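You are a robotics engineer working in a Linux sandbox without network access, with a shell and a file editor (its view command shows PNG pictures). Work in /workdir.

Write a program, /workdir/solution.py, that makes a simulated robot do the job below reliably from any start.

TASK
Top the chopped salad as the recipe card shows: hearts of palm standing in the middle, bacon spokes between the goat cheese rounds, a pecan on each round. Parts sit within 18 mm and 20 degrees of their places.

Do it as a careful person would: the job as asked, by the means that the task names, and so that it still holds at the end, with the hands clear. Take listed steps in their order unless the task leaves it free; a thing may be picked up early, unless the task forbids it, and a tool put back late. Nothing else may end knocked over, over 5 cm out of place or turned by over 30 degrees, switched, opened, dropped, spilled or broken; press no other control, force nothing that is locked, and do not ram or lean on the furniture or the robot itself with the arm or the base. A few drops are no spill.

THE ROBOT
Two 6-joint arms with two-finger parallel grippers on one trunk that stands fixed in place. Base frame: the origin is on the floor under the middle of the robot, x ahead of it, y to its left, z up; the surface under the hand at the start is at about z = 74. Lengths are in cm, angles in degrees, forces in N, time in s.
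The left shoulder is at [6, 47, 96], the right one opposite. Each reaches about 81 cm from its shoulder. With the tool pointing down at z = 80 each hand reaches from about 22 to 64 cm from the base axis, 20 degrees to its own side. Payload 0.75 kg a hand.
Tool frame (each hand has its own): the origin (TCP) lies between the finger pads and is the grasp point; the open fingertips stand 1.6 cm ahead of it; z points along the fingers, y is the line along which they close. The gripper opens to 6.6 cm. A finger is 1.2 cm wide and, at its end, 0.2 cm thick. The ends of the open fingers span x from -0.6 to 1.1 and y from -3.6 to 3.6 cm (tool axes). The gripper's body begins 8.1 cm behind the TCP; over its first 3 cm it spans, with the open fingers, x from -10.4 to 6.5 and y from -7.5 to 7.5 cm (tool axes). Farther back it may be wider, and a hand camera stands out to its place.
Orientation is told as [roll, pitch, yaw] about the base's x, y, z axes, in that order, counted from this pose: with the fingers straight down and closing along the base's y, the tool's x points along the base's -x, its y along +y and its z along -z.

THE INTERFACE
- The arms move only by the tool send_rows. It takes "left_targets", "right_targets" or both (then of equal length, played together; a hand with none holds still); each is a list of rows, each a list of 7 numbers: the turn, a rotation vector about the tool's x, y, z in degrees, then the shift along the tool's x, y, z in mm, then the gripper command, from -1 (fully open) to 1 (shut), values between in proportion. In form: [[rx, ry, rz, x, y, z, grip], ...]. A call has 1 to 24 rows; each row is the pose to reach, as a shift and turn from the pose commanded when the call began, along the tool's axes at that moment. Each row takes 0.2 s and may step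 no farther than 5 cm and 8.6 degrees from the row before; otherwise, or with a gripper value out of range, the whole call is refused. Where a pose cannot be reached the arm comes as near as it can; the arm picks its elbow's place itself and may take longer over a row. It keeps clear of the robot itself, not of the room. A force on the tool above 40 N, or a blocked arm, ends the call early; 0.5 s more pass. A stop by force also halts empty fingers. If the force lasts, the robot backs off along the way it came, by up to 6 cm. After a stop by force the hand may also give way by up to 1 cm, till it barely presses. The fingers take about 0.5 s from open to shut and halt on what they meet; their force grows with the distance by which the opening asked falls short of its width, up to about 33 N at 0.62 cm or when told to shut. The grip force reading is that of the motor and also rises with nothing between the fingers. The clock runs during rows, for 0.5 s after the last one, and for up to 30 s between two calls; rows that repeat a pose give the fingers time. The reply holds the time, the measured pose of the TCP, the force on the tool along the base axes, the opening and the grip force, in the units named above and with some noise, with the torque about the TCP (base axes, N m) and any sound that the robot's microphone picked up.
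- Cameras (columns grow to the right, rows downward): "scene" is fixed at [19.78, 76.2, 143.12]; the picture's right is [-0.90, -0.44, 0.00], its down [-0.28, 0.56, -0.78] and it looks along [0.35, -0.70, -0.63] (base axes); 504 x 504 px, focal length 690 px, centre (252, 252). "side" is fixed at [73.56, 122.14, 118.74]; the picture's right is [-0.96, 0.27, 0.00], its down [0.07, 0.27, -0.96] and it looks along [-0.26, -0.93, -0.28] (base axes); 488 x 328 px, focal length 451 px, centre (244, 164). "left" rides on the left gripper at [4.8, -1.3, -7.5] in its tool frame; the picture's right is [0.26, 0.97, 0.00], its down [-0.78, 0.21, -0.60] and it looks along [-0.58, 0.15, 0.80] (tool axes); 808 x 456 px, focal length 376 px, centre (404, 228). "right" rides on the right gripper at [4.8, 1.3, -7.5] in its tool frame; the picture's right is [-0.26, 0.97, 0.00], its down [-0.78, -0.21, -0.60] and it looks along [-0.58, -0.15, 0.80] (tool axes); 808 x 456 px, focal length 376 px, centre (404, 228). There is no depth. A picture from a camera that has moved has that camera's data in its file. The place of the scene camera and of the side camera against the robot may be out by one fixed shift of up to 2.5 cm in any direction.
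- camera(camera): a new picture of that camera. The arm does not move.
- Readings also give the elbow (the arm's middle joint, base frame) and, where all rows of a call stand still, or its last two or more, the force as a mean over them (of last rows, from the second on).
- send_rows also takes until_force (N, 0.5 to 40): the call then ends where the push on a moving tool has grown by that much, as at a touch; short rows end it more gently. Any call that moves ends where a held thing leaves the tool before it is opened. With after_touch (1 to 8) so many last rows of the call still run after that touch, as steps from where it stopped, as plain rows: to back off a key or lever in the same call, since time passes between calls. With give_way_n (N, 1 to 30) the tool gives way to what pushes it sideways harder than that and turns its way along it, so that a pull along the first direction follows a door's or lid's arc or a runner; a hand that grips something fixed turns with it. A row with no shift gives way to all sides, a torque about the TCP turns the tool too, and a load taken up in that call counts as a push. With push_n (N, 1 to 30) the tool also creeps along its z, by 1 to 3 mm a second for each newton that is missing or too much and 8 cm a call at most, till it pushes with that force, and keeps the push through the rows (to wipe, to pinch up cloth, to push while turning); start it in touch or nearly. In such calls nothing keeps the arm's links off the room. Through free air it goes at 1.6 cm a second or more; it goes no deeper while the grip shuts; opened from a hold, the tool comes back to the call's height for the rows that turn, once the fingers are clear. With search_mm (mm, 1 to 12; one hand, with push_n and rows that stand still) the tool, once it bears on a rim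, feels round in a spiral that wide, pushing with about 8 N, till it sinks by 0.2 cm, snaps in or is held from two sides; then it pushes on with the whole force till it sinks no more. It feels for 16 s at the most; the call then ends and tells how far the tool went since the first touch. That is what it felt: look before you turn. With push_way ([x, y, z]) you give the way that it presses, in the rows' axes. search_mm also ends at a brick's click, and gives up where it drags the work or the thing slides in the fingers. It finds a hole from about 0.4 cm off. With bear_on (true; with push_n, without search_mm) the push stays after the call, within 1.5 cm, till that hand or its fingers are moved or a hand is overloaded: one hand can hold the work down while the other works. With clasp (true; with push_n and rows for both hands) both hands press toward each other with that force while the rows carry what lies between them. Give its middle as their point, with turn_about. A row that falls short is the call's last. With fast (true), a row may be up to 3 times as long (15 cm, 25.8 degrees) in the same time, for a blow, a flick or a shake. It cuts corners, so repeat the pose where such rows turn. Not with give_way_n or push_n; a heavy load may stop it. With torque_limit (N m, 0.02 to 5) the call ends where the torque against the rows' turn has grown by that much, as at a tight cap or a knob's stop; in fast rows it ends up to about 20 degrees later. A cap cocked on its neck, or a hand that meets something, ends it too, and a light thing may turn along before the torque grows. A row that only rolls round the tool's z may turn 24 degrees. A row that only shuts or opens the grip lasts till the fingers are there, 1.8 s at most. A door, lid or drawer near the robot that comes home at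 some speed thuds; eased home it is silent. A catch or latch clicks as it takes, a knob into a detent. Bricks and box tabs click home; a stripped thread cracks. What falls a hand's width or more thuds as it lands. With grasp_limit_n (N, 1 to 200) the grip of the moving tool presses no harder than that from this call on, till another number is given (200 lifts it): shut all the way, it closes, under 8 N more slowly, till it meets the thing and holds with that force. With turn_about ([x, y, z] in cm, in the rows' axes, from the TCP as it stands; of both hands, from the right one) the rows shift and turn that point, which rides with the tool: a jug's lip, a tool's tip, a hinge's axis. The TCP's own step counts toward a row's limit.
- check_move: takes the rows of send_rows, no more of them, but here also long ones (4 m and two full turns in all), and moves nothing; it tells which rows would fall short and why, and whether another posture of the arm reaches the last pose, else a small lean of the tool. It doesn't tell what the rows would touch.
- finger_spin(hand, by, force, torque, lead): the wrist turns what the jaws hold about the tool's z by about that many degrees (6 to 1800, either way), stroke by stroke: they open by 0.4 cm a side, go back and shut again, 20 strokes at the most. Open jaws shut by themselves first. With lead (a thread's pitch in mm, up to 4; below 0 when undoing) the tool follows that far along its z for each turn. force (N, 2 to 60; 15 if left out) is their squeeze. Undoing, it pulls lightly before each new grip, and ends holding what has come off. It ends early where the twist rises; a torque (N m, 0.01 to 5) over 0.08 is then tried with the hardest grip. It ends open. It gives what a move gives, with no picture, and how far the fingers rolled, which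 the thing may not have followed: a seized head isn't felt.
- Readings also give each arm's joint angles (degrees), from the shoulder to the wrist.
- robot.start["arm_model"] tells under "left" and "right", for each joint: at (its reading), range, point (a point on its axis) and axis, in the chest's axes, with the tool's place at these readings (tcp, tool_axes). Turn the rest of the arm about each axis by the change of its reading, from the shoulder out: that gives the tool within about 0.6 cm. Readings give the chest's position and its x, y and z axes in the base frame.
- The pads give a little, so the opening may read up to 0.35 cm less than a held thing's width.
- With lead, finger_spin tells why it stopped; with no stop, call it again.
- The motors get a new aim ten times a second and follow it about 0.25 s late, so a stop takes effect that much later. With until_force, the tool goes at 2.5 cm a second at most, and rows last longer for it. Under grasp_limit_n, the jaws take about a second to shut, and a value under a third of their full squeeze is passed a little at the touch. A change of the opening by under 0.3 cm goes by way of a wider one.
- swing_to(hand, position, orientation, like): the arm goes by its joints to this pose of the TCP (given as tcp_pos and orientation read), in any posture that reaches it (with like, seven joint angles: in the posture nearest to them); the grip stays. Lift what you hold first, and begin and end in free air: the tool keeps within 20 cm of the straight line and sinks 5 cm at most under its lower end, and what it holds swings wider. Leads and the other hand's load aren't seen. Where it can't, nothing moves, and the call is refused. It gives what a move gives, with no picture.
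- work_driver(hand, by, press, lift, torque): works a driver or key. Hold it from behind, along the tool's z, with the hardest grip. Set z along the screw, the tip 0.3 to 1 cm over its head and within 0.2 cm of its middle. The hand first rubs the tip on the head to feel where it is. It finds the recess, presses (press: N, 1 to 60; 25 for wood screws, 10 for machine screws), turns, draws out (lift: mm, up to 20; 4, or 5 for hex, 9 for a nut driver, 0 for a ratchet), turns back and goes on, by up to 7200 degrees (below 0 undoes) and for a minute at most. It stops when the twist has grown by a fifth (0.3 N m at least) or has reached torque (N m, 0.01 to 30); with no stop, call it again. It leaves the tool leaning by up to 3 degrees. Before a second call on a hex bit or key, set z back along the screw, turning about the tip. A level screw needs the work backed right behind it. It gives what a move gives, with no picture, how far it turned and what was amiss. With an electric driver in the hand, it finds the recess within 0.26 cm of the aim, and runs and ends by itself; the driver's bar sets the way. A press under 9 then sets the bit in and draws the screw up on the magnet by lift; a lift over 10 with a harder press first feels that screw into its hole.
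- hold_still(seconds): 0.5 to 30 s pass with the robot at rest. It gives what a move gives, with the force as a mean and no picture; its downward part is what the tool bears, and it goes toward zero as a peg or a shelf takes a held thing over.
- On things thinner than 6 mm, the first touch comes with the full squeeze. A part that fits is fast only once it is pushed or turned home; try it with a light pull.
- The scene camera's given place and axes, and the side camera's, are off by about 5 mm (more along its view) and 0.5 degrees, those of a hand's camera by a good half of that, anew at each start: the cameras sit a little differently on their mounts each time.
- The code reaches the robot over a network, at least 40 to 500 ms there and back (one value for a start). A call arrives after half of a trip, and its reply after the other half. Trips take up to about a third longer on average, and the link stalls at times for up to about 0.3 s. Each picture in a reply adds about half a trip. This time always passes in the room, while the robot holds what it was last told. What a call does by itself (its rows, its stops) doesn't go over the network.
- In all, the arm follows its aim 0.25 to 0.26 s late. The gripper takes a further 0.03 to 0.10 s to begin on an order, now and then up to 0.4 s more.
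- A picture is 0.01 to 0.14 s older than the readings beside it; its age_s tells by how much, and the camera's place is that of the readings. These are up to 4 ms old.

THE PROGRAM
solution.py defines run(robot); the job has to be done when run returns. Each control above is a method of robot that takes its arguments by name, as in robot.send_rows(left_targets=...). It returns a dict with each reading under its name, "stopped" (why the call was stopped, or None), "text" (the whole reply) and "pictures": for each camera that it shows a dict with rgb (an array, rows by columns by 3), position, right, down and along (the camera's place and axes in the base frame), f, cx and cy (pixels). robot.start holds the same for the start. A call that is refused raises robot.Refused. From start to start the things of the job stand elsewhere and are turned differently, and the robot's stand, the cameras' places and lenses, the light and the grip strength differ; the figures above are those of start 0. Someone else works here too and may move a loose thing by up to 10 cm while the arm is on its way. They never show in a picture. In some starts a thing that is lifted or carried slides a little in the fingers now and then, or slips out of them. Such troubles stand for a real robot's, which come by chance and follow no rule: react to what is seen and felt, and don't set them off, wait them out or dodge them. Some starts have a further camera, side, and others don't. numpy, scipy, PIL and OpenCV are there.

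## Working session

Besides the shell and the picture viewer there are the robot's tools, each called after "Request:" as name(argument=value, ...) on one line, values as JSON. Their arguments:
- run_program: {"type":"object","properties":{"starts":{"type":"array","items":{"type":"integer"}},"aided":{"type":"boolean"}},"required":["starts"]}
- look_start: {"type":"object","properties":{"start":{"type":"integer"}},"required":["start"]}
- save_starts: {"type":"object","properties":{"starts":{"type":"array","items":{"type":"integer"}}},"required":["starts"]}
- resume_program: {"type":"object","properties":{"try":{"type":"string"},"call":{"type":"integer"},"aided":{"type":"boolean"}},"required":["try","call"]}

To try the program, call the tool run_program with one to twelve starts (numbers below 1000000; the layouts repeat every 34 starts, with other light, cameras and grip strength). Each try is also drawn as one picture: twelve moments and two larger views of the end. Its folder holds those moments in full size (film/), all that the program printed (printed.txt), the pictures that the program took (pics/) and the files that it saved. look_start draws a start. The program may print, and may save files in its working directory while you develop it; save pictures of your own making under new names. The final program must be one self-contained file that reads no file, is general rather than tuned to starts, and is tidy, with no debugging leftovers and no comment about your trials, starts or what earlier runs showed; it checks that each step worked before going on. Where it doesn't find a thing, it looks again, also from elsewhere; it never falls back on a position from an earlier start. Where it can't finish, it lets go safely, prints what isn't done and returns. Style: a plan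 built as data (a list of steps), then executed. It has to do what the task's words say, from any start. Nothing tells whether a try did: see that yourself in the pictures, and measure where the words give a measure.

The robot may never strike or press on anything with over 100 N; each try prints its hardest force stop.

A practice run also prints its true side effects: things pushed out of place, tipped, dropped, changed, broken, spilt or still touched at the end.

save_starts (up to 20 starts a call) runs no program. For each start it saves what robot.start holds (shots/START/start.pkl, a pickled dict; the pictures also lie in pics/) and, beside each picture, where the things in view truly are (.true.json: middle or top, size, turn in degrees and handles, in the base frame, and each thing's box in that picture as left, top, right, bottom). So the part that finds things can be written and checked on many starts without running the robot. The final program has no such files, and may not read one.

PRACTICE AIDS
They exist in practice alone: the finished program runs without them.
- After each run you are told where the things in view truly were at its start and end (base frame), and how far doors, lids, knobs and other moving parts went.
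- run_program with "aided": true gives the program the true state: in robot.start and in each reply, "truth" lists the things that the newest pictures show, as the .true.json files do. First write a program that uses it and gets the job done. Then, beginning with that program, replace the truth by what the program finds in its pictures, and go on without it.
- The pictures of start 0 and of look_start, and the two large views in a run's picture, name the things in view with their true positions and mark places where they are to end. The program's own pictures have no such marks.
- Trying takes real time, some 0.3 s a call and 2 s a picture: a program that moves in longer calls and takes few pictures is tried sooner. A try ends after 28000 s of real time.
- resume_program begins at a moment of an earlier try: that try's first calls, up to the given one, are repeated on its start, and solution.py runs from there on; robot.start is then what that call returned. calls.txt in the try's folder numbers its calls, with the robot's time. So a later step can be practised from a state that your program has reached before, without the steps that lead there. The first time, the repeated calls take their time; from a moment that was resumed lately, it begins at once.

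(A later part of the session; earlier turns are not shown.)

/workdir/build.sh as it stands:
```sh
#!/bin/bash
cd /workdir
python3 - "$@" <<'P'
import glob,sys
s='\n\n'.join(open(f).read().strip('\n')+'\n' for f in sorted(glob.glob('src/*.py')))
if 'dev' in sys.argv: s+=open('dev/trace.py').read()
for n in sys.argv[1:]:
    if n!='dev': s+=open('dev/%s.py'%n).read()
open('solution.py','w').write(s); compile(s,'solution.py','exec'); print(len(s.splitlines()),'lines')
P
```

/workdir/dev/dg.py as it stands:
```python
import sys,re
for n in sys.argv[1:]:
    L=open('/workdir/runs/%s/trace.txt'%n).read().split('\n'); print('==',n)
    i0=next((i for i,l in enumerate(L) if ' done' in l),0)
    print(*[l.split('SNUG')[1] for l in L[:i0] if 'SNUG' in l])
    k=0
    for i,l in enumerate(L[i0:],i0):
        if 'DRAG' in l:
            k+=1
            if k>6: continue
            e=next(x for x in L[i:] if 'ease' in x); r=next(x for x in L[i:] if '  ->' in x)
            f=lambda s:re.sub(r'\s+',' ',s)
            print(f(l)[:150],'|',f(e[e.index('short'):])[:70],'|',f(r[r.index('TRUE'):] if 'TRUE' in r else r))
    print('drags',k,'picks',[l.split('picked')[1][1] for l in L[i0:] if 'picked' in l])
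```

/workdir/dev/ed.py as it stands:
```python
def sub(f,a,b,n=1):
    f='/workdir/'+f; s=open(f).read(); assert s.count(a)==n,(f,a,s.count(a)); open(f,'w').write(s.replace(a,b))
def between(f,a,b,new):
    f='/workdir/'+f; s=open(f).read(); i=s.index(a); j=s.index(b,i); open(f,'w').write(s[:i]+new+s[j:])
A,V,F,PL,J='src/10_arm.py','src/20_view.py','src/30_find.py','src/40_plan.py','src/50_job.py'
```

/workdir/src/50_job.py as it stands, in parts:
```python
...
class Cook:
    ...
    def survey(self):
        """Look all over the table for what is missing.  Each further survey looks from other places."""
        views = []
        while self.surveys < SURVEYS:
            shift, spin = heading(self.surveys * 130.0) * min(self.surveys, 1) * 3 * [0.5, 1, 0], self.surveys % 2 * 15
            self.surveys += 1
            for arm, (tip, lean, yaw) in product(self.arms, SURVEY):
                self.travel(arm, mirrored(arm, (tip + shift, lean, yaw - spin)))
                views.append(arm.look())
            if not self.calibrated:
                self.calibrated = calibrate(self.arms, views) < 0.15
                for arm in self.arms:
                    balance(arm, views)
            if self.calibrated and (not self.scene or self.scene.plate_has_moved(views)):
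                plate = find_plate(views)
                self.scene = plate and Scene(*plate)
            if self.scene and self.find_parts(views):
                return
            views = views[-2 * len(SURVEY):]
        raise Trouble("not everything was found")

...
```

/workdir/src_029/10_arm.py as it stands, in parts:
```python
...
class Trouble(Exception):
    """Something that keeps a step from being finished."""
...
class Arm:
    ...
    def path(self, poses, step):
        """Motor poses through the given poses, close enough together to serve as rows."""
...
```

```bash
cd /workdir && cat dev/far.py | head -40; python3 dev/dg.py 033_start104 033_start115 033_start118 | cut -c1-170 | head -40; ./build.sh dev far
```

```text
# ==== development harness: lay the bacon far out and across the arm first
PLAN = PLAN[1:2]
_survey0 = Cook.survey
def _far(c):
    _survey0(c)
    if _ST.get('far'): return
    _ST['far'] = True; arm = c.arms[1]
    rng = np.random.default_rng(int(abs(c.scene.middle[0]) * 1000))
    for part, b in zip(sorted(c.scene.of(BACON), key=lambda p: -norm(p.centre - arm.shoulder)), (26.5, 18, 10)):
        reach = rng.uniform(69.6, 71.0); spot = arm.shoulder * [1, 1, 0] + heading(b) * reach + UP * 74.5
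        holds = holds_of(BACON, False); ok = np.flatnonzero(abs(holds.axes[:, 0, 2]) < 0.01)
        for attempt in range(3):
            costs = hand_poses(arm, part, holds, clearances(c.scene, part), True).costs
            i = np.argmin(costs + 8 * abs(holds.axes[:, 0, 2]))
            k = Carry(0, arm, part, holds[i], part)
            if c.pick(k): break
            c.find_again(part); part = c.scene.parts[-1]
        else: continue
        arm.rise(4.5)
        yaw = b + rng.uniform(-10, 10)
        opts = [turn(heading(yaw + 90) * -lean) @ turn(UP * (yaw + s)) @ holds.axes[i] for s in (90, -90) for lean in (44, 48, 52)]
        tip = spot + UP * 1.3
        axes = max(opts, key=lambda a: min(arm.slack(tip, a), 0.5) - 0.001 * angle_between(a[:, 2], -UP))
        c.go(arm, (np.r_[tip[:2], TRAVEL_HEIGHT], axes)); arm.ease_to(tip, axes, 2.5 * UP); c.withdraw(arm, 3.4)
        part.centre = spot; c.find_again(part); _say('FAR set', round(reach, 1), 'reach now %.1f' % norm((c.scene.parts[-1].centre - arm.shoulder)[:2]), 'off radial %d' % wrap(bearing(c.scene.parts[-1].axes[:, 0]) - b, 180))
    _say('FAR done')
Cook.survey = _far
== 033_start104
 tilts [0, 18, 0]  tilts [0, 18, 89]  tilts [18, 89, 89]  tilts [89, 89, 0]  tilts [89, 89, 0]  tilts [89, 89, 0]
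 549.9 DRAG call 220 b[ 39.2 -25.9 75.21] t89 y30 q0.62 TRUE[ 38.4 -25.8 75.1] t90 y26 [ 39.2 -25.9 75.21] lean0 [-2.29 3.87 0. ] | short [-0.07 0.02 -0.98] calls 2 aim-p
 712.4 DRAG call 278 b[33.06 -0.08 75.16] t89 y24 q0.61 TRUE[32.6 0.2 75.1] t90 y27 [33.06 -0.08 75.16] lean0 [-1.84 4.11 0. ] | short [-0.32 -0.38 -1.14] calls 3 aim-pos
 761.5 DRAG call 293 b[32.63 3.35 75.26] t89 y22 q0.62 TRUE[32. 3.3 75.1] t90 y25 [32.63 3.35 75.26] lean0 [-1.71 4.16 0. ] | short [ 0.01 0.27 -0.95] calls 3 aim-pose [ 
drags 3 picks ['T', 'T', 'T', 'T', 'T']
== 033_start115
 tilts [0, 0, 0]  tilts [0, 0, 89]  tilts [0, 89, 0]  tilts [89, 0, 0]  tilts [89, 0, 89]  tilts [89, 89, 89]
 385.8 DRAG call 186 b[ 38.45 -24.7 75.18] t89 y-30 q0.64 TRUE[ 38.3 -24.1 75.1] t90 y-34 [ 38.45 -24.7 75.18] lean0 [-2.3 -3.87 -0. ] | short [ 0.02 0.01 -1.15] calls 2 
 536.9 DRAG call 242 b[33.37 0.11 75.06] t89 y14 q0.65 TRUE[32.8 0.5 75.1] t90 y-161 [33.37 0.11 75.06] lean0 [-1.13 4.36 0. ] | short [-0.23 0.55 -1.17] calls 3 aim-pose
 628.1 DRAG call 278 b[33.01 -8.81 75.12] t89 y15 q0.68 TRUE[32.5 -8.4 75.1] t90 y-161 [33.01 -8.81 75.12] lean0 [-1.17 4.35 0. ] | short [ 0.05 -0.06 -1.2 ] calls 2 aim-
drags 3 picks ['T', 'T', 'T', 'T']
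== 033_start118
 tilts [0, 0, 89]  tilts [0, 89, 0]  tilts [0, 89, 0]  tilts [0, 89, 89]  tilts [89, 89, 0]  tilts [89, 89, 0]
 457.3 DRAG call 212 b[32.62 -8.97 75.2 ] t89 y-159 q0.70 TRUE[32.5 -8.9 75.1] t90 y-163 [32.62 -8.97 75.2 ] lean0 [ 1.56 -4.22 -0. ] | short [-0.31 -0.47 -0.99] calls 4 
 602.8 DRAG call 268 b[ 37.83 -25.61 75.26] t89 y-154 q0.61 TRUE[ 37.5 -25.7 75.1] t90 y23 [ 37.83 -25.61 75.26] lean0 [-1.97 4.05 -0. ] | short [ 0.07 -0.16 -0.91] calls
drags 2 picks ['T', 'T', 'T', 'T', 'T', 'T']
1666 lines
```

Request:
run_program(starts=[114,126,130], aided=true)

```text
start 114: the program ran to its end; ended at 757 s after 313 calls; force stops 0; side effects: none; picture: runs/034_start114/film.png
truly, at the start (base frame, cm): salad plate middle [56.4, 4.8, 75.4], turned -91.0 degrees; heart of palm piece middle [66.8, 38.6, 75.3], turned -157.0 degrees; heart of palm piece middle [36.5, 40.3, 75.3], turned 71.0 degrees; heart of palm piece middle [38.9, 38.1, 75.2], turned -90.0 degrees; bacon strip middle [37.9, -23.3, 74.5], turned -93.0 degrees; bacon strip middle [72.8, -27.0, 74.5], turned 148.0 degrees; bacon strip middle [30.8, -26.5, 74.5], turned -124.0 degrees; goat cheese round middle [56.1, 42.9, 75.8], turned -86.0 degrees; goat cheese round middle [54.8, 32.1, 75.8], turned -3.0 degrees; goat cheese round middle [56.9, 23.5, 75.8], turned -108.0 degrees; candied pecan middle [45.9, -15.2, 75.5], turned 8.0 degrees; candied pecan middle [46.0, -22.4, 75.5], turned -4.0 degrees; candied pecan middle [46.1, -29.6, 75.5], turned 4.0 degrees; white prep board middle [50.7, -22.3, 74.5], turned -89.0 degrees; maple prep board middle [50.8, 32.0, 74.5], turned -88.0 degrees
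truly, at the end (base frame, cm): salad plate middle [56.4, 4.8, 75.4], turned -91.0 degrees; heart of palm piece middle [66.8, 38.6, 75.3], turned -157.0 degrees; heart of palm piece middle [36.5, 40.3, 75.3], turned 71.0 degrees; heart of palm piece middle [38.9, 38.1, 75.2], turned -90.0 degrees; bacon strip middle [59.4, -1.0, 77.3], turned -63.0 degrees; bacon strip middle [49.7, 4.8, 77.3], turned 179.0 degrees; bacon strip middle [60.1, 10.5, 77.3], turned 57.0 degrees; goat cheese round middle [56.1, 42.9, 75.8], turned -86.0 degrees; goat cheese round middle [54.8, 32.1, 75.8], turned -3.0 degrees; goat cheese round middle [56.9, 23.5, 75.8], turned -108.0 degrees; candied pecan middle [45.9, -15.2, 75.5], turned 8.0 degrees; candied pecan middle [46.0, -22.4, 75.5], turned -4.0 degrees; candied pecan middle [46.1, -29.6, 75.5], turned 4.0 degrees; maple prep board middle [50.8, 32.0, 74.5], turned -88.0 degrees; white prep board middle [50.7, -22.3, 74.5], turned -89.0 degrees
The salad is topped.

start 126: the program ran to its end; ended at 731 s after 315 calls; force stops 0; side effects: none; picture: runs/034_start126/film.png
truly, at the start (base frame, cm): salad plate middle [51.8, 4.1, 75.4], turned -90.0 degrees; heart of palm piece middle [63.9, 21.2, 75.3], turned -93.0 degrees; heart of palm piece middle [37.9, 46.2, 75.3], turned -156.0 degrees; heart of palm piece middle [28.7, 22.8, 75.3], turned -84.0 degrees; bacon strip middle [35.4, -30.4, 74.5], turned 145.0 degrees; bacon strip middle [57.3, -39.6, 74.5], turned 11.0 degrees; bacon strip middle [70.1, -25.1, 74.5], turned -91.0 degrees; goat cheese round middle [55.0, 40.7, 75.8], turned 7.0 degrees; goat cheese round middle [55.0, 33.5, 75.8], turned -5.0 degrees; goat cheese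 round middle [54.0, 23.1, 75.8], turned 115.0 degrees; candied pecan middle [48.0, -13.5, 75.5], turned -98.0 degrees; candied pecan middle [48.3, -23.4, 75.5], turned -109.0 degrees; candied pecan middle [48.6, -31.2, 75.5], turned -29.0 degrees; white prep board middle [51.5, -23.4, 74.5], turned -89.0 degrees; maple prep board middle [51.0, 33.5, 74.5], turned -90.0 degrees
truly, at the end (base frame, cm): salad plate middle [51.8, 4.1, 75.4], turned -90.0 degrees; heart of palm piece middle [63.9, 21.2, 75.3], turned -93.0 degrees; heart of palm piece middle [37.9, 46.2, 75.3], turned -156.0 degrees; heart of palm piece middle [28.7, 22.8, 75.3], turned -84.0 degrees; bacon strip middle [45.4, 4.0, 77.3], turned 178.0 degrees; bacon strip middle [55.0, -1.7, 77.3], turned -63.0 degrees; bacon strip middle [55.0, 9.8, 77.3], turned 58.0 degrees; goat cheese round middle [55.0, 40.7, 75.8], turned 7.0 degrees; goat cheese round middle [55.0, 33.5, 75.8], turned -5.0 degrees; goat cheese round middle [54.0, 23.1, 75.8], turned 115.0 degrees; candied pecan middle [48.0, -13.5, 75.5], turned -98.0 degrees; candied pecan middle [48.3, -23.4, 75.5], turned -109.0 degrees; candied pecan middle [48.6, -31.2, 75.5], turned -29.0 degrees; maple prep board middle [51.0, 33.5, 74.5], turned -90.0 degrees; white prep board middle [51.5, -23.4, 74.5], turned -89.0 degrees
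The salad is topped.

start 130: the program ran to its end; ended at 1453 s after 623 calls; force stops 0; side effects: none; picture: runs/034_start130/film.png
truly, at the start (base frame, cm): salad plate middle [51.4, 5.0, 75.4], turned -85.0 degrees; heart of palm piece middle [42.8, 46.5, 76.3], turned 13.0 degrees; heart of palm piece middle [45.2, 27.7, 76.3], turned 34.0 degrees; heart of palm piece middle [49.0, 33.7, 76.3], turned 61.0 degrees; bacon strip middle [29.7, -8.2, 74.5], turned -34.0 degrees; bacon strip middle [70.9, -19.1, 74.5], turned 62.0 degrees; bacon strip middle [66.2, -40.0, 74.5], turned -127.0 degrees; goat cheese round middle [60.8, 41.7, 74.8], turned 124.0 degrees; goat cheese round middle [52.5, 39.2, 75.8], turned 23.0 degrees; goat cheese round middle [55.0, 34.0, 75.8], turned 131.0 degrees; candied pecan middle [43.9, -19.3, 75.5], turned 4.0 degrees; candied pecan middle [42.5, -26.5, 75.5], turned 38.0 degrees; candied pecan middle [43.1, -33.7, 75.5], turned 0.0 degrees; white prep board middle [48.2, -26.7, 74.5], turned -93.0 degrees; maple prep board middle [49.0, 37.3, 74.5], turned -62.0 degrees
truly, at the end (base frame, cm): salad plate middle [51.4, 5.0, 75.4], turned -85.0 degrees; heart of palm piece middle [42.8, 46.5, 76.3], turned 13.0 degrees; heart of palm piece middle [45.2, 27.7, 76.3], turned 34.0 degrees; heart of palm piece middle [49.0, 33.7, 76.3], turned 61.0 degrees; bacon strip middle [55.2, -0.5, 77.3], turned -55.0 degrees; bacon strip middle [71.7, -14.2, 74.5], turned -46.0 degrees; bacon strip middle [54.2, 11.2, 77.3], turned 63.0 degrees; goat cheese round middle [60.8, 41.7, 74.8], turned 124.0 degrees; goat cheese round middle [52.5, 39.2, 75.8], turned 23.0 degrees; goat cheese round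 middle [55.0, 34.0, 75.8], turned 131.0 degrees; candied pecan middle [43.9, -19.3, 75.5], turned 4.0 degrees; candied pecan middle [42.5, -26.5, 75.5], turned 38.0 degrees; candied pecan middle [43.1, -33.7, 75.5], turned 0.0 degrees; maple prep board middle [49.0, 37.3, 74.5], turned -62.0 degrees; white prep board middle [48.2, -26.7, 74.5], turned -93.0 degrees
Not finished: not everything was found. Not in place: 1 x bacon strip.
```

```bash
cd /workdir && grep -n -E "FAR|DRAG|PICK|picked|placed|  ->|SURVEY|!call|GO False|WAY" runs/034_start130/trace.txt | cut -c1-190 | sed -n '8,60p'; for r in 114 126; do grep -E "FAR|DRAG" runs/034_start$r/trace.txt | cut -c1-170; done
```

```text
29: 187.0 FAR set 70.8 reach now 73.5 off radial -72
30: 187.0 PICK call 81 right cost 0.0 b[ 66.37 -39.83  74.43] t0 y-124 q0.96 => b[ 66.37 -39.83  74.43] t0 y-124 q0.96
34: 210.9   picked True w 2.14
38: 244.9   -> b[ 73.08 -24.72  74.41] t0 y108 q0.91 TRUE[ 73.1 -25.1  74.5] t0 y109
39: 244.9 FAR set 69.7 reach now 70.7 off radial -89
40: 244.9 PICK call 111 right cost 0.0 b[29.41 -8.32 74.32] t0 y-32 q0.92 => b[29.41 -8.32 74.32] t0 y-32 q0.92
44: 258.6   picked True w 2.15
48: 291.0   -> b[ 75.23 -34.95  74.46] t0 y91 q0.92 TRUE[ 75.1 -35.2  74.5] t0 y91
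49: 291.0 FAR set 70.4 reach now 70.3 off radial 81
50: 291.0 FAR done
51: 291.0 DRAG call 137 b[ 75.23 -34.95  74.46] t0 y91 q0.92  TRUE[ 75.1 -35.2  74.5] t0 y91 [ 76.61 -34.71  74.46] lean40 [-4.43 -0.77  0.  ]
56: 343.3   -> b[ 70.66 -35.66  74.41] t0 y91 q0.97 TRUE[ 70.5 -36.   74.5] t0 y91
57: 343.3 PICK call 153 right cost 10.4 b[ 70.66 -35.66  74.41] t0 y91 q0.97 => b[33.   9.  74.5] t0 y89 q0.00
61: 377.8   picked True w 2.14
65: 399.8   placed True b[33.14  8.96 74.5 ] t0 y90 q0.99 err [ 0.14 -0.04  0.  ]  TRUE[33.4  8.9 74.5] t0 y90
66: 399.8 PICK call 177 left cost 1.1 b[33.14  8.96 74.5 ] t0 y90 q0.99 => b[55.04 -0.22 77.3 ] t0 y-53 q0.00
70: 419.0   picked True w 2.13
74: 445.3   placed True b[54.92 -0.33 77.31] t0 y-52 q0.95 err [-0.11 -0.11  0.01]  TRUE[55.2 -0.5 77.3] t0 y-55
75: 445.3 DRAG call 202 b[ 73.08 -24.72  74.41] t0 y108 q0.91  TRUE[ 73.1 -25.1  74.5] t0 y109 [ 74.03 -24.41  74.41] lean40 [-4.27 -1.42  0.  ]
80: 500.8   -> b[ 67.73 -26.97  74.42] t0 y111 q0.94 TRUE[ 67.6 -27.1  74.5] t0 y110
81: 500.8 PICK call 219 right cost 9.7 b[ 67.73 -26.97  74.42] t0 y111 q0.94 => b[33.   0.  74.5] t0 y-59 q0.00
84: 538.0   picked False w 6.3
87: 553.6   -> b[ 67.68 -26.85  74.41] t0 y110 q0.95 TRUE[ 67.6 -27.1  74.5] t0 y110
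88: 553.6 PICK call 236 right cost 10.4 b[ 67.68 -26.85  74.41] t0 y110 q0.95 => b[33.   0.  74.5] t0 y-30 q0.00
91: 588.5    !call 245 stopped in row 1 (right hand): the held thing left the tool; the commanded pose is now the measured one [-3.5, -1.7, 0.3] w 1.14 ['stopped in row 1 (right hand): the h
93: 594.4   picked False w 6.29
96: 608.2   -> b[ 67.43 -26.63  74.46] t0 y135 q0.94 TRUE[ 67.5 -26.9  74.5] t0 y135
97: 608.2 PICK call 257 right cost 6.7 b[ 67.43 -26.63  74.46] t0 y135 q0.94 => b[33.   0.  74.5] t0 y-30 q0.00
101: 644.4   picked True w 2.14
105: 665.1   placed True b[33.3  -0.19 74.48] t0 y-29 q0.95 err [ 0.3  -0.19 -0.02]  TRUE[33.5  0.  74.5] t0 y-32
106: 665.1 PICK call 279 left cost 0.6 b[33.3  -0.19 74.48] t0 y-29 q0.95 => b[53.83 11.32 77.3 ] t0 y65 q0.00
110: 686.7   picked True w 2.11
114: 705.7   placed True b[53.76 11.31 77.3 ] t0 y65 q0.97 err [-0.06 -0.01 -0.  ]  TRUE[54.2 11.2 77.3] t0 y63
115: 705.7 SURVEY
132: 853.7   -> b[ 71.75 -13.85  74.45] t0 y133 q0.91 TRUE[ 71.7 -14.2  74.5] t180 y-46
133: 853.7 SURVEY
150: 995.1   -> b[ 71.67 -13.85  74.5 ] t0 y133 q0.92 TRUE[ 71.7 -14.2  74.5] t180 y-46
151: 995.1 SURVEY
168:1141.8   -> b[ 71.77 -13.89  74.45] t0 y133 q0.92 TRUE[ 71.7 -14.2  74.5] t180 y-46
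169:1141.8 SURVEY
186:1289.3   -> b[ 71.74 -13.85  74.43] t0 y133 q0.91 TRUE[ 71.7 -14.2  74.5] t180 y-46
187:1289.3 SURVEY
204:1435.5   -> b[ 71.67 -13.86  74.51] t0 y134 q0.92 TRUE[ 71.7 -14.2  74.5] t180 y-46
205:1435.5 SURVEY
 154.2 FAR set 70.9 reach now 70.7 off radial 87
 206.2 FAR set 70.8 reach now 70.4 off radial -84
 252.2 FAR set 70.8 reach now 70.8 off radial 82
 252.2 FAR done
 252.2 DRAG call 121 b[ 72.91 -24.98  74.48] t0 y113 q0.92  TRUE[ 72.4 -24.9  74.5] t0 y114 [ 74.24 -24.54  74.48] lean40 [-4.27 -1.41  0.  ]
 416.6 DRAG call 182 b[ 75.69 -34.56  74.51] t0 y92 q0.96  TRUE[ 75.2 -34.5  74.5] t0 y93 [ 76.68 -34.38  74.51] lean41 [-4.43 -0.79  0.  ]
 589.3 DRAG call 242 b[ 69.22 -15.22  74.47] t0 y114 q0.95  TRUE[ 68.7 -15.2  74.5] t0 y114 [ 70.11 -14.77  74.47] lean40 [-4.02 -2.02  0.  ]
 155.5 FAR set 70.9 reach now 71.9 off radial -79
 200.9 FAR set 70.0 reach now 70.2 off radial 87
 240.5 FAR set 69.8 reach now 70.3 off radial 89
 240.5 FAR done
 240.5 DRAG call 120 b[ 72.88 -25.57  74.47] t0 y105 q0.94  TRUE[ 72.2 -26.4  74.5] t0 y105 [ 74.22 -25.15  74.47] lean40 [-4.29 -1.37  0.  ]
 450.9 DRAG call 204 b[ 69.6  -13.45  74.38] t0 y126 q0.92  TRUE[ 69.  -14.2  74.5] t0 y126 [ 69.42 -13.54  74.38] lean41 [-3.98 -2.1   0.  ]
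 615.7 DRAG call 267 b[ 75.19 -34.78  74.57] t0 y99 q0.94  TRUE[ 74.4 -35.6  74.5] t0 y99 [ 76.56 -34.53  74.57] lean40 [-4.43 -0.78  0.  ]
```

```bash
cd /workdir && python3 - <<'E'
import sys; sys.path.insert(0,'dev')
from ed import *
sub(J,'raise Trouble("not everything was found")','raise Trouble("not everything was found within reach")')
E
./build.sh dev
```

```text
1637 lines
```

Request:
run_program(starts=[1024,140,141,142,143,144,145,146,147,148,149,150], aided=true)

```text
start 1024: the program ran to its end; ended at 1193 s after 480 calls; force stops 0; side effects: none; picture: runs/035_start1024/film.png
truly, at the start (base frame, cm): salad plate middle [56.5, -1.5, 75.4], turned -90.0 degrees; heart of palm piece middle [42.3, 36.4, 75.3], turned 117.0 degrees; heart of palm piece middle [30.3, 17.8, 75.3], turned -77.0 degrees; heart of palm piece middle [38.8, 16.7, 75.3], turned -57.0 degrees; bacon strip middle [48.1, -42.9, 75.0], turned 10.0 degrees; bacon strip middle [49.4, -23.9, 75.5], turned -92.0 degrees; bacon strip middle [60.5, -37.0, 75.0], turned 54.0 degrees; goat cheese round middle [69.8, 33.7, 75.8], turned -16.0 degrees; goat cheese round middle [67.0, 27.1, 75.8], turned -28.0 degrees; goat cheese round middle [64.1, 18.7, 75.8], turned 95.0 degrees; candied pecan middle [41.9, -22.7, 75.5], turned -68.0 degrees; candied pecan middle [42.7, -31.2, 75.5], turned 8.0 degrees; candied pecan middle [44.4, -38.2, 75.5], turned 16.0 degrees; white prep board middle [47.3, -30.1, 74.5], turned -77.0 degrees; maple prep board middle [63.3, 28.7, 74.5], turned -113.0 degrees
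truly, at the end (base frame, cm): salad plate middle [56.5, -1.5, 75.4], turned -90.0 degrees; heart of palm piece middle [55.1, -3.3, 78.1], turned 68.0 degrees; heart of palm piece middle [55.1, 0.7, 78.1], turned 175.0 degrees; heart of palm piece middle [58.5, -1.4, 78.1], turned -121.0 degrees; bacon strip middle [60.1, -7.6, 77.3], turned -57.0 degrees; bacon strip middle [59.8, 4.7, 77.3], turned 60.0 degrees; bacon strip middle [49.5, -1.6, 77.3], turned 178.0 degrees; goat cheese round middle [53.0, -7.1, 77.6], turned -105.0 degrees; goat cheese round middle [63.1, -1.4, 77.6], turned -118.0 degrees; goat cheese round middle [52.5, 4.4, 77.6], turned 97.0 degrees; candied pecan middle [62.9, -1.3, 78.9], turned 2.0 degrees; candied pecan middle [52.7, -7.8, 78.9], turned -119.0 degrees; candied pecan middle [52.5, 4.5, 78.9], turned -58.0 degrees; white prep board middle [47.5, -30.2, 74.5], turned -76.0 degrees
The salad is topped.

start 140: the program ran to its end; ended at 1740 s after 849 calls; force stops 0; side effects: none; picture: runs/035_start140/film.png
truly, at the start (base frame, cm): salad plate middle [56.5, -1.5, 75.4], turned -90.0 degrees; heart of palm piece middle [42.3, 36.4, 75.3], turned 117.0 degrees; heart of palm piece middle [30.3, 17.8, 75.3], turned -77.0 degrees; heart of palm piece middle [38.8, 16.8, 75.3], turned -57.0 degrees; bacon strip middle [48.1, -42.9, 75.0], turned 10.0 degrees; bacon strip middle [49.4, -23.9, 75.5], turned -92.0 degrees; bacon strip middle [60.5, -37.0, 75.0], turned 54.0 degrees; goat cheese round middle [69.8, 33.7, 75.8], turned -16.0 degrees; goat cheese round middle [67.0, 27.1, 75.8], turned -28.0 degrees; goat cheese round middle [64.1, 18.8, 75.8], turned 95.0 degrees; candied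 pecan middle [41.9, -22.7, 75.5], turned -68.0 degrees; candied pecan middle [42.7, -31.1, 75.5], turned 8.0 degrees; candied pecan middle [44.4, -38.1, 75.5], turned 16.0 degrees; white prep board middle [47.3, -30.0, 74.5], turned -77.0 degrees
truly, at the end (base frame, cm): salad plate middle [56.5, -1.5, 75.4], turned -90.0 degrees; heart of palm piece middle [55.4, -3.6, 78.1], turned 69.0 degrees; heart of palm piece middle [55.2, 0.6, 78.1], turned 167.0 degrees; heart of palm piece middle [58.5, -1.4, 78.1], turned -125.0 degrees; bacon strip middle [49.7, -1.6, 77.3], turned 179.0 degrees; bacon strip middle [60.1, 4.4, 77.3], turned 55.0 degrees; bacon strip middle [60.4, -7.2, 77.3], turned -61.0 degrees; goat cheese round middle [52.8, -7.5, 77.6], turned 34.0 degrees; goat cheese round middle [62.9, -1.4, 77.6], turned -101.0 degrees; goat cheese round middle [53.0, 4.5, 77.6], turned 100.0 degrees; candied pecan middle [62.5, -1.4, 78.9], turned 3.0 degrees; candied pecan middle [53.0, -7.5, 78.9], turned 59.0 degrees; candied pecan middle [53.0, 4.6, 78.9], turned -56.0 degrees; white prep board middle [47.3, -29.1, 74.5], turned -77.0 degrees
Not finished: not everything was found within reach. Not in place: 1 x goat cheese round.

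start 141: the program ran to its end; ended at 1647 s after 829 calls; force stops 0; side effects: none; picture: runs/035_start141/film.png
truly, at the start (base frame, cm): salad plate middle [58.3, -4.4, 75.4], turned -92.0 degrees; heart of palm piece middle [57.6, 36.5, 75.3], turned -80.0 degrees; heart of palm piece middle [34.9, 21.8, 76.3], turned -144.0 degrees; heart of palm piece middle [63.9, 32.6, 75.3], turned -59.0 degrees; bacon strip middle [36.9, 1.2, 74.5], turned -13.0 degrees; bacon strip middle [55.3, -52.4, 74.5], turned 32.0 degrees; bacon strip middle [63.9, -23.3, 74.5], turned 67.0 degrees; goat cheese round middle [49.0, 31.9, 75.8], turned -2.0 degrees; goat cheese round middle [47.8, 24.8, 75.8], turned -14.0 degrees; goat cheese round middle [46.7, 17.7, 75.8], turned -6.0 degrees; candied pecan middle [42.1, -22.9, 75.4], turned 96.0 degrees; candied pecan middle [43.7, -32.6, 75.5], turned 103.0 degrees; candied pecan middle [41.8, -41.9, 75.5], turned 1.0 degrees; maple prep board middle [43.9, 25.5, 74.5], turned -99.0 degrees; white prep board middle [46.8, -34.8, 74.5], turned -92.0 degrees
truly, at the end (base frame, cm): salad plate middle [58.3, -4.4, 75.4], turned -92.0 degrees; heart of palm piece middle [60.4, -4.4, 78.1], turned -122.0 degrees; heart of palm piece middle [57.0, -2.2, 78.1], turned 116.0 degrees; heart of palm piece middle [57.2, -6.5, 78.1], turned -54.0 degrees; bacon strip middle [61.4, -10.4, 77.3], turned -64.0 degrees; bacon strip middle [51.4, -4.3, 77.3], turned 178.0 degrees; bacon strip middle [61.7, 1.2, 77.3], turned 58.0 degrees; goat cheese round middle [54.5, -10.1, 77.6], turned 5.0 degrees; goat cheese round middle [54.9, 1.6, 77.6], turned 105.0 degrees; goat cheese round middle [64.4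, -5.1, 77.6], turned -99.0 degrees; candied pecan middle [68.1, -1.2, 76.1], turned -76.0 degrees; candied pecan middle [64.9, -4.8, 78.9], turned -176.0 degrees; candied pecan middle [54.9, 1.4, 78.9], turned 120.0 degrees; white prep board middle [46.7, -35.1, 74.5], turned -92.0 degrees; maple prep board middle [43.9, 25.5, 74.5], turned -99.0 degrees
Not finished: not everything was found within reach. Not in place: 1 x pecan.

start 142: the program ran to its end; ended at 792 s after 424 calls; force stops 0; side effects: none; picture: runs/035_start142/film.png
truly, at the start (base frame, cm): salad plate middle [58.5, -6.7, 75.4], turned -91.0 degrees; heart of palm piece middle [69.8, 27.2, 75.3], turned -34.0 degrees; heart of palm piece middle [60.7, 20.7, 75.3], turned 44.0 degrees; heart of palm piece middle [33.4, 35.4, 75.2], turned -177.0 degrees; bacon strip middle [29.9, -38.6, 74.5], turned -106.0 degrees; bacon strip middle [53.2, -25.2, 75.5], turned -167.0 degrees; bacon strip middle [64.5, -42.3, 74.5], turned -168.0 degrees; goat cheese round middle [43.7, 29.0, 75.8], turned 13.0 degrees; goat cheese round middle [44.5, 21.8, 75.8], turned 1.0 degrees; goat cheese round middle [45.2, 14.7, 75.8], turned 9.0 degrees; candied pecan middle [45.4, -26.9, 75.5], turned 8.0 degrees; candied pecan middle [44.4, -35.0, 75.5], turned -40.0 degrees; candied pecan middle [45.7, -41.3, 75.5], turned 4.0 degrees; maple prep board middle [40.5, 21.4, 74.5], turned -84.0 degrees; white prep board middle [50.3, -34.0, 74.5], turned -89.0 degrees
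truly, at the end (base frame, cm): salad plate middle [58.5, -6.7, 75.4], turned -92.0 degrees; heart of palm piece middle [57.3, -9.0, 78.1], turned -80.0 degrees; heart of palm piece middle [57.3, -4.8, 78.1], turned -17.0 degrees; heart of palm piece middle [60.3, -7.5, 78.1], turned -177.0 degrees; bacon strip middle [61.7, -1.2, 77.3], turned 61.0 degrees; bacon strip middle [61.7, -12.8, 77.3], turned -59.0 degrees; bacon strip middle [51.7, -6.8, 77.3], turned 178.0 degrees; goat cheese round middle [55.0, -12.9, 77.6], turned -27.0 degrees; goat cheese round middle [55.4, -1.0, 77.6], turned -62.0 degrees; goat cheese round middle [64.8, -7.1, 77.6], turned -70.0 degrees; candied pecan middle [55.3, -1.1, 78.9], turned 122.0 degrees; candied pecan middle [64.8, -7.2, 78.9], turned -2.0 degrees; candied pecan middle [55.0, -13.1, 78.9], turned -124.0 degrees; maple prep board middle [40.5, 21.5, 74.5], turned -84.0 degrees; white prep board middle [50.6, -34.0, 74.5], turned -89.0 degrees
The salad is topped.

start 143: the program ran to its end; ended at 865 s after 373 calls; force stops 0; side effects: none; picture: runs/035_start143/film.png
truly, at the start (base frame, cm): salad plate middle [50.3, 0.8, 75.4], turned -92.0 degrees; heart of palm piece middle [38.0, 41.3, 76.3], turned -21.0 degrees; heart of palm piece middle [68.7, 18.1, 75.3], turned 15.0 degrees; heart of palm piece middle [46.3, 27.2, 76.3], turned 74.0 degrees; bacon strip middle [58.7, -24.6, 75.5], turned -135.0 degrees; bacon strip middle [31.1, -8.3, 74.5], turned 69.0 degrees; bacon strip middle [58.7, -44.4, 75.5], turned 171.0 degrees; goat cheese round middle [46.6, 41.3, 75.8], turned 48.0 degrees; goat cheese round middle [50.8, 34.0, 75.8], turned 13.0 degrees; goat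 cheese round middle [53.1, 27.1, 75.8], turned 21.0 degrees; candied pecan middle [50.1, -20.5, 75.0], turned 178.0 degrees; candied pecan middle [48.6, -32.5, 75.5], turned -15.0 degrees; candied pecan middle [49.0, -39.0, 75.5], turned 88.0 degrees; white prep board middle [53.2, -33.3, 74.5], turned -100.0 degrees; maple prep board middle [47.0, 32.7, 74.5], turned -72.0 degrees
truly, at the end (base frame, cm): salad plate middle [50.4, 0.8, 75.4], turned -92.0 degrees; heart of palm piece middle [49.0, -0.9, 78.1], turned 74.0 degrees; heart of palm piece middle [49.2, 2.5, 78.1], turned -32.0 degrees; heart of palm piece middle [52.4, 0.8, 78.1], turned -56.0 degrees; bacon strip middle [53.7, -5.2, 77.3], turned -63.0 degrees; bacon strip middle [53.7, 6.2, 77.3], turned 57.0 degrees; bacon strip middle [43.5, 0.7, 77.3], turned 180.0 degrees; goat cheese round middle [47.2, 6.6, 77.6], turned 58.0 degrees; goat cheese round middle [46.7, -4.8, 77.6], turned -87.0 degrees; goat cheese round middle [56.5, 0.4, 77.6], turned 127.0 degrees; candied pecan middle [47.0, 7.1, 78.9], turned 128.0 degrees; candied pecan middle [56.8, 0.2, 78.9], turned -177.0 degrees; candied pecan middle [46.7, -4.9, 78.9], turned 58.0 degrees; maple prep board middle [47.0, 32.8, 74.5], turned -72.0 degrees; white prep board middle [53.3, -33.7, 74.5], turned -98.0 degrees
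The salad is topped.

start 144: the program ran to its end; ended at 938 s after 461 calls; force stops 0; side effects: none; picture: runs/035_start144/film.png
truly, at the start (base frame, cm): salad plate middle [54.1, 1.0, 75.4], turned -2.0 degrees; heart of palm piece middle [70.8, 21.8, 75.3], turned 49.0 degrees; heart of palm piece middle [75.3, 25.5, 75.3], turned 86.0 degrees; heart of palm piece middle [62.1, 28.2, 75.2], turned -72.0 degrees; bacon strip middle [28.1, -17.9, 74.5], turned -158.0 degrees; bacon strip middle [40.2, -48.7, 74.5], turned -124.0 degrees; bacon strip middle [67.7, -18.6, 74.5], turned -57.0 degrees; goat cheese round middle [49.3, 41.2, 75.8], turned -166.0 degrees; goat cheese round middle [52.2, 32.5, 75.8], turned 15.0 degrees; goat cheese round middle [54.6, 25.7, 75.8], turned 23.0 degrees; candied pecan middle [46.7, -16.6, 75.3], turned -113.0 degrees; candied pecan middle [46.5, -26.2, 75.5], turned -108.0 degrees; candied pecan middle [46.3, -35.7, 75.5], turned 3.0 degrees; maple prep board middle [48.4, 31.1, 74.5], turned -70.0 degrees; white prep board middle [51.0, -28.5, 74.5], turned -90.0 degrees
truly, at the end (base frame, cm): salad plate middle [54.1, 1.0, 75.4], turned -2.0 degrees; heart of palm piece middle [52.4, -0.2, 78.1], turned 44.0 degrees; heart of palm piece middle [54.4, 2.7, 78.1], turned 10.0 degrees; heart of palm piece middle [55.6, -0.3, 78.1], turned 115.0 degrees; bacon strip middle [53.8, -5.8, 77.3], turned -90.0 degrees; bacon strip middle [60.2, 4.3, 77.3], turned 31.0 degrees; bacon strip middle [48.5, 4.4, 77.3], turned 147.0 degrees; goat cheese round middle [48.1, -2.4, 77.6], turned 97.0 degrees; goat cheese round middle [54.4, 7.3, 77.6], turned 64.0 degrees; goat cheese round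 middle [59.3, -2.3, 77.6], turned 93.0 degrees; candied pecan middle [47.9, -2.6, 78.9], turned -151.0 degrees; candied pecan middle [59.6, -2.4, 78.9], turned -35.0 degrees; candied pecan middle [54.4, 7.6, 78.9], turned 88.0 degrees; maple prep board middle [48.4, 31.1, 74.5], turned -70.0 degrees; white prep board middle [50.8, -28.7, 74.5], turned -89.0 degrees
The salad is topped.

start 145: the program ran to its end; ended at 898 s after 436 calls; force stops 0; side effects: none; picture: runs/035_start145/film.png
truly, at the start (base frame, cm): salad plate middle [55.4, 5.3, 75.4], turned -86.0 degrees; heart of palm piece middle [34.2, 42.5, 75.3], turned 91.0 degrees; heart of palm piece middle [37.4, 11.0, 75.3], turned -118.0 degrees; heart of palm piece middle [47.2, 26.0, 76.3], turned -158.0 degrees; bacon strip middle [54.7, -17.7, 75.0], turned -3.0 degrees; bacon strip middle [31.3, 0.6, 74.5], turned 178.0 degrees; bacon strip middle [64.9, -24.5, 74.5], turned -169.0 degrees; goat cheese round middle [63.7, 40.3, 74.8], turned 140.0 degrees; goat cheese round middle [51.0, 36.2, 75.8], turned 1.0 degrees; goat cheese round middle [51.8, 29.0, 75.8], turned 9.0 degrees; candied pecan middle [39.5, -16.1, 75.5], turned -21.0 degrees; candied pecan middle [40.4, -27.0, 75.5], turned 8.0 degrees; candied pecan middle [43.1, -34.0, 75.5], turned 70.0 degrees; white prep board middle [45.0, -26.0, 74.5], turned -77.0 degrees; maple prep board middle [47.1, 35.7, 74.5], turned -84.0 degrees
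truly, at the end (base frame, cm): salad plate middle [55.4, 5.3, 75.4], turned -86.0 degrees; heart of palm piece middle [54.2, 7.0, 78.1], turned -2.0 degrees; heart of palm piece middle [57.0, 5.8, 78.1], turned -64.0 degrees; heart of palm piece middle [54.0, 3.8, 78.1], turned -71.0 degrees; bacon strip middle [58.5, 11.4, 77.3], turned 62.0 degrees; bacon strip middle [59.0, -0.2, 77.3], turned -59.0 degrees; bacon strip middle [48.6, 5.2, 77.3], turned -176.0 degrees; goat cheese round middle [51.6, 10.8, 77.6], turned 138.0 degrees; goat cheese round middle [52.1, -0.6, 77.6], turned -89.0 degrees; goat cheese round middle [61.7, 5.8, 77.6], turned 46.0 degrees; candied pecan middle [51.6, 10.8, 78.9], turned -50.0 degrees; candied pecan middle [52.3, -0.6, 78.9], turned -115.0 degrees; candied pecan middle [61.5, 5.5, 78.9], turned -176.0 degrees; maple prep board middle [47.1, 35.7, 74.5], turned -84.0 degrees; white prep board middle [45.2, -26.2, 74.5], turned -77.0 degrees
The salad is topped.

start 146: the program ran to its end; ended at 1166 s after 545 calls; force stops 0; side effects: none; picture: runs/035_start146/film.png
truly, at the start (base frame, cm): salad plate middle [57.2, -4.1, 75.4], turned -86.0 degrees; heart of palm piece middle [74.5, 26.5, 75.3], turned 56.0 degrees; heart of palm piece middle [43.0, 19.9, 76.3], turned 143.0 degrees; heart of palm piece middle [54.5, 38.4, 75.3], turned -171.0 degrees; bacon strip middle [34.5, -22.1, 74.5], turned 62.0 degrees; bacon strip middle [58.5, -47.6, 75.3], turned -92.0 degrees; bacon strip middle [67.0, -30.3, 74.5], turned 96.0 degrees; goat cheese round middle [55.0, 30.7, 75.8], turned 7.0 degrees; goat cheese round middle [55.0, 23.5, 75.8], turned -5.0 degrees; goat cheese round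 middle [55.0, 16.3, 75.8], turned 3.0 degrees; candied pecan middle [44.0, -29.3, 75.5], turned 12.0 degrees; candied pecan middle [45.2, -34.3, 75.5], turned -70.0 degrees; candied pecan middle [46.4, -39.4, 75.5], turned 164.0 degrees; white prep board middle [49.3, -36.1, 74.5], turned -85.0 degrees; maple prep board middle [51.0, 23.5, 74.5], turned -90.0 degrees
truly, at the end (base frame, cm): salad plate middle [57.2, -4.1, 75.4], turned -86.0 degrees; heart of palm piece middle [55.7, -6.9, 78.1], turned 93.0 degrees; heart of palm piece middle [59.3, -5.2, 78.1], turned 94.0 degrees; heart of palm piece middle [55.7, -2.6, 78.1], turned 107.0 degrees; bacon strip middle [61.2, -10.2, 77.3], turned -57.0 degrees; bacon strip middle [60.2, 1.1, 77.3], turned 58.0 degrees; bacon strip middle [50.2, -5.2, 77.3], turned -174.0 degrees; goat cheese round middle [53.9, -10.6, 77.6], turned 50.0 degrees; goat cheese round middle [63.6, -4.7, 77.6], turned -79.0 degrees; goat cheese round middle [53.4, 1.5, 77.6], turned -20.0 degrees; candied pecan middle [53.9, -10.8, 78.9], turned -117.0 degrees; candied pecan middle [63.2, -4.8, 78.9], turned 0.0 degrees; candied pecan middle [52.6, 1.3, 78.9], turned 117.0 degrees; white prep board middle [49.4, -36.1, 74.5], turned -85.0 degrees; maple prep board middle [51.0, 23.5, 74.5], turned -90.0 degrees
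The salad is topped.

start 147: the program ran to its end; ended at 1084 s after 461 calls; force stops 0; side effects: none; picture: runs/035_start147/film.png
truly, at the start (base frame, cm): salad plate middle [57.5, 5.9, 75.4], turned -86.0 degrees; heart of palm piece middle [32.6, 43.7, 75.3], turned 29.0 degrees; heart of palm piece middle [41.9, 31.2, 75.3], turned -22.0 degrees; heart of palm piece middle [52.8, 32.7, 76.3], turned -63.0 degrees; bacon strip middle [68.9, -30.1, 75.1], turned -138.0 degrees; bacon strip middle [38.7, -38.9, 74.5], turned -159.0 degrees; bacon strip middle [28.6, -15.0, 74.5], turned -30.0 degrees; goat cheese round middle [48.5, 49.6, 74.8], turned -19.0 degrees; goat cheese round middle [60.6, 36.5, 75.8], turned 12.0 degrees; goat cheese round middle [62.8, 29.6, 75.8], turned 20.0 degrees; candied pecan middle [50.3, -20.5, 75.5], turned 22.0 degrees; candied pecan middle [53.2, -24.9, 75.5], turned -108.0 degrees; candied pecan middle [53.9, -34.4, 75.5], turned 18.0 degrees; maple prep board middle [56.8, 35.3, 74.5], turned -73.0 degrees; white prep board middle [56.6, -26.2, 74.5], turned -75.0 degrees
truly, at the end (base frame, cm): salad plate middle [57.5, 6.0, 75.4], turned -86.0 degrees; heart of palm piece middle [56.1, 7.8, 78.1], turned -58.0 degrees; heart of palm piece middle [56.0, 4.1, 78.1], turned 68.0 degrees; heart of palm piece middle [59.5, 6.5, 78.1], turned -57.0 degrees; bacon strip middle [51.0, 5.4, 77.3], turned -178.0 degrees; bacon strip middle [61.5, 0.5, 77.3], turned -57.0 degrees; bacon strip middle [60.3, 11.8, 77.3], turned 63.0 degrees; goat cheese round middle [53.7, 11.4, 77.6], turned 23.0 degrees; goat cheese round middle [54.4, 0.2, 77.6], turned -96.0 degrees; goat cheese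 round middle [63.8, 6.2, 77.6], turned -2.0 degrees; candied pecan middle [64.1, 6.2, 78.9], turned -171.0 degrees; candied pecan middle [54.6, -0.1, 78.9], turned -120.0 degrees; candied pecan middle [53.6, 11.7, 78.9], turned 126.0 degrees; maple prep board middle [56.8, 35.4, 74.5], turned -73.0 degrees; white prep board middle [57.0, -26.0, 74.5], turned -76.0 degrees
The salad is topped.

start 148: the program ran to its end; ended at 956 s after 430 calls; force stops 0; side effects: none; picture: runs/035_start148/film.png
truly, at the start (base frame, cm): salad plate middle [56.4, 4.8, 75.4], turned -91.0 degrees; heart of palm piece middle [66.8, 38.6, 75.3], turned -157.0 degrees; heart of palm piece middle [36.5, 40.3, 75.3], turned 71.0 degrees; heart of palm piece middle [38.9, 38.1, 75.2], turned -90.0 degrees; bacon strip middle [37.9, -23.3, 74.5], turned -93.0 degrees; bacon strip middle [72.8, -27.0, 74.5], turned 148.0 degrees; bacon strip middle [30.8, -26.5, 74.5], turned -124.0 degrees; goat cheese round middle [56.1, 42.9, 75.8], turned -86.0 degrees; goat cheese round middle [54.8, 32.1, 75.8], turned -3.0 degrees; goat cheese round middle [56.9, 23.5, 75.8], turned -108.0 degrees; candied pecan middle [45.9, -15.2, 75.5], turned 8.0 degrees; candied pecan middle [46.0, -22.4, 75.5], turned -4.0 degrees; candied pecan middle [46.1, -29.6, 75.5], turned 4.0 degrees; white prep board middle [50.7, -22.3, 74.5], turned -89.0 degrees; maple prep board middle [50.8, 32.0, 74.5], turned -88.0 degrees
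truly, at the end (base frame, cm): salad plate middle [56.4, 4.8, 75.4], turned -91.0 degrees; heart of palm piece middle [58.5, 4.7, 78.1], turned 161.0 degrees; heart of palm piece middle [55.5, 3.4, 78.1], turned -82.0 degrees; heart of palm piece middle [55.3, 6.6, 78.1], turned -130.0 degrees; bacon strip middle [60.0, 10.4, 77.3], turned 59.0 degrees; bacon strip middle [49.6, 4.5, 77.3], turned 180.0 degrees; bacon strip middle [60.0, -1.2, 77.3], turned -63.0 degrees; goat cheese round middle [53.2, 10.6, 77.6], turned -160.0 degrees; goat cheese round middle [53.0, -1.5, 77.6], turned 17.0 degrees; goat cheese round middle [62.8, 4.9, 77.6], turned -33.0 degrees; candied pecan middle [63.1, 5.5, 78.9], turned 179.0 degrees; candied pecan middle [52.8, -1.5, 78.9], turned 60.0 degrees; candied pecan middle [53.1, 11.1, 78.9], turned 121.0 degrees; maple prep board middle [50.7, 32.0, 74.5], turned -88.0 degrees; white prep board middle [50.9, -22.3, 74.5], turned -90.0 degrees
The salad is topped.

start 149: the program ran to its end; ended at 912 s after 450 calls; force stops 0; side effects: none; picture: runs/035_start149/film.png
truly, at the start (base frame, cm): salad plate middle [54.5, 4.3, 75.4], turned 89.0 degrees; heart of palm piece middle [53.9, 25.8, 76.3], turned 45.0 degrees; heart of palm piece middle [45.3, 36.7, 76.3], turned -111.0 degrees; heart of palm piece middle [36.4, 21.7, 75.3], turned -38.0 degrees; bacon strip middle [35.4, -36.7, 74.5], turned -40.0 degrees; bacon strip middle [46.4, -41.0, 74.5], turned 28.0 degrees; bacon strip middle [58.9, -15.2, 75.5], turned -129.0 degrees; goat cheese round middle [59.0, 41.6, 75.8], turned 111.0 degrees; goat cheese round middle [56.7, 35.9, 75.8], turned -16.0 degrees; goat cheese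 round middle [57.1, 30.4, 75.8], turned 165.0 degrees; candied pecan middle [46.3, -16.3, 75.5], turned 7.0 degrees; candied pecan middle [46.3, -23.5, 75.5], turned -5.0 degrees; candied pecan middle [46.3, -30.7, 75.5], turned 3.0 degrees; maple prep board middle [52.8, 36.7, 74.5], turned -101.0 degrees; white prep board middle [51.0, -23.5, 74.5], turned -90.0 degrees
truly, at the end (base frame, cm): salad plate middle [54.5, 4.3, 75.4], turned 89.0 degrees; heart of palm piece middle [55.4, 2.4, 78.1], turned 105.0 degrees; heart of palm piece middle [52.1, 4.2, 78.1], turned 175.0 degrees; heart of palm piece middle [55.6, 6.1, 78.1], turned -129.0 degrees; bacon strip middle [61.1, 3.8, 77.3], turned 0.0 degrees; bacon strip middle [51.0, 10.1, 77.3], turned 120.0 degrees; bacon strip middle [51.1, -1.5, 77.3], turned -121.0 degrees; goat cheese round middle [47.8, 4.4, 77.6], turned 172.0 degrees; goat cheese round middle [57.7, 9.9, 77.6], turned -107.0 degrees; goat cheese round middle [57.6, -1.9, 77.6], turned -158.0 degrees; candied pecan middle [57.7, -2.2, 78.9], turned -51.0 degrees; candied pecan middle [57.6, 10.0, 78.9], turned 56.0 degrees; candied pecan middle [47.8, 4.5, 78.9], turned -179.0 degrees; maple prep board middle [52.7, 36.7, 74.5], turned -102.0 degrees; white prep board middle [51.0, -23.2, 74.5], turned -90.0 degrees
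The salad is topped.

start 150: the program ran to its end; ended at 1419 s after 593 calls; force stops 0; side effects: none; picture: runs/035_start150/film.png
truly, at the start (base frame, cm): salad plate middle [54.5, 5.0, 75.4], turned -90.0 degrees; heart of palm piece middle [39.6, 25.0, 75.3], turned 6.0 degrees; heart of palm piece middle [31.3, 10.1, 75.3], turned -6.0 degrees; heart of palm piece middle [70.1, 40.0, 75.3], turned 48.0 degrees; bacon strip middle [66.9, -24.2, 75.5], turned -35.0 degrees; bacon strip middle [62.5, -15.5, 75.5], turned -1.0 degrees; bacon strip middle [60.1, -26.5, 75.5], turned 99.0 degrees; goat cheese round middle [55.0, 40.7, 75.8], turned 7.0 degrees; goat cheese round middle [54.0, 28.7, 75.8], turned 48.0 degrees; goat cheese round middle [53.0, 21.6, 75.7], turned -78.0 degrees; candied pecan middle [53.3, -14.6, 75.1], turned -150.0 degrees; candied pecan middle [53.3, -21.3, 75.5], turned 144.0 degrees; candied pecan middle [57.3, -33.5, 75.5], turned 20.0 degrees; maple prep board middle [51.0, 33.5, 74.5], turned -90.0 degrees
truly, at the end (base frame, cm): salad plate middle [54.5, 5.0, 75.4], turned -90.0 degrees; heart of palm piece middle [56.7, 5.1, 78.1], turned -82.0 degrees; heart of palm piece middle [53.0, 3.6, 78.1], turned 80.0 degrees; heart of palm piece middle [53.4, 6.8, 78.1], turned -26.0 degrees; bacon strip middle [47.7, 4.0, 77.3], turned -178.0 degrees; bacon strip middle [58.0, -0.9, 77.3], turned -63.0 degrees; bacon strip middle [57.6, 11.2, 77.3], turned 59.0 degrees; goat cheese round middle [51.0, 11.0, 77.6], turned 10.0 degrees; goat cheese round middle [51.2, -0.7, 77.6], turned -51.0 degrees; goat cheese round middle [60.9, 5.1, 77.6], turned -6.0 degrees; candied pecan middle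 [50.9, 11.0, 78.9], turned 120.0 degrees; candied pecan middle [60.5, 5.9, 78.9], turned -177.0 degrees; candied pecan middle [51.3, -0.7, 78.9], turned 61.0 degrees; maple prep board middle [51.0, 33.5, 74.5], turned -90.0 degrees; white prep board middle [60.1, -25.1, 74.5], turned -73.0 degrees
The salad is topped.
```

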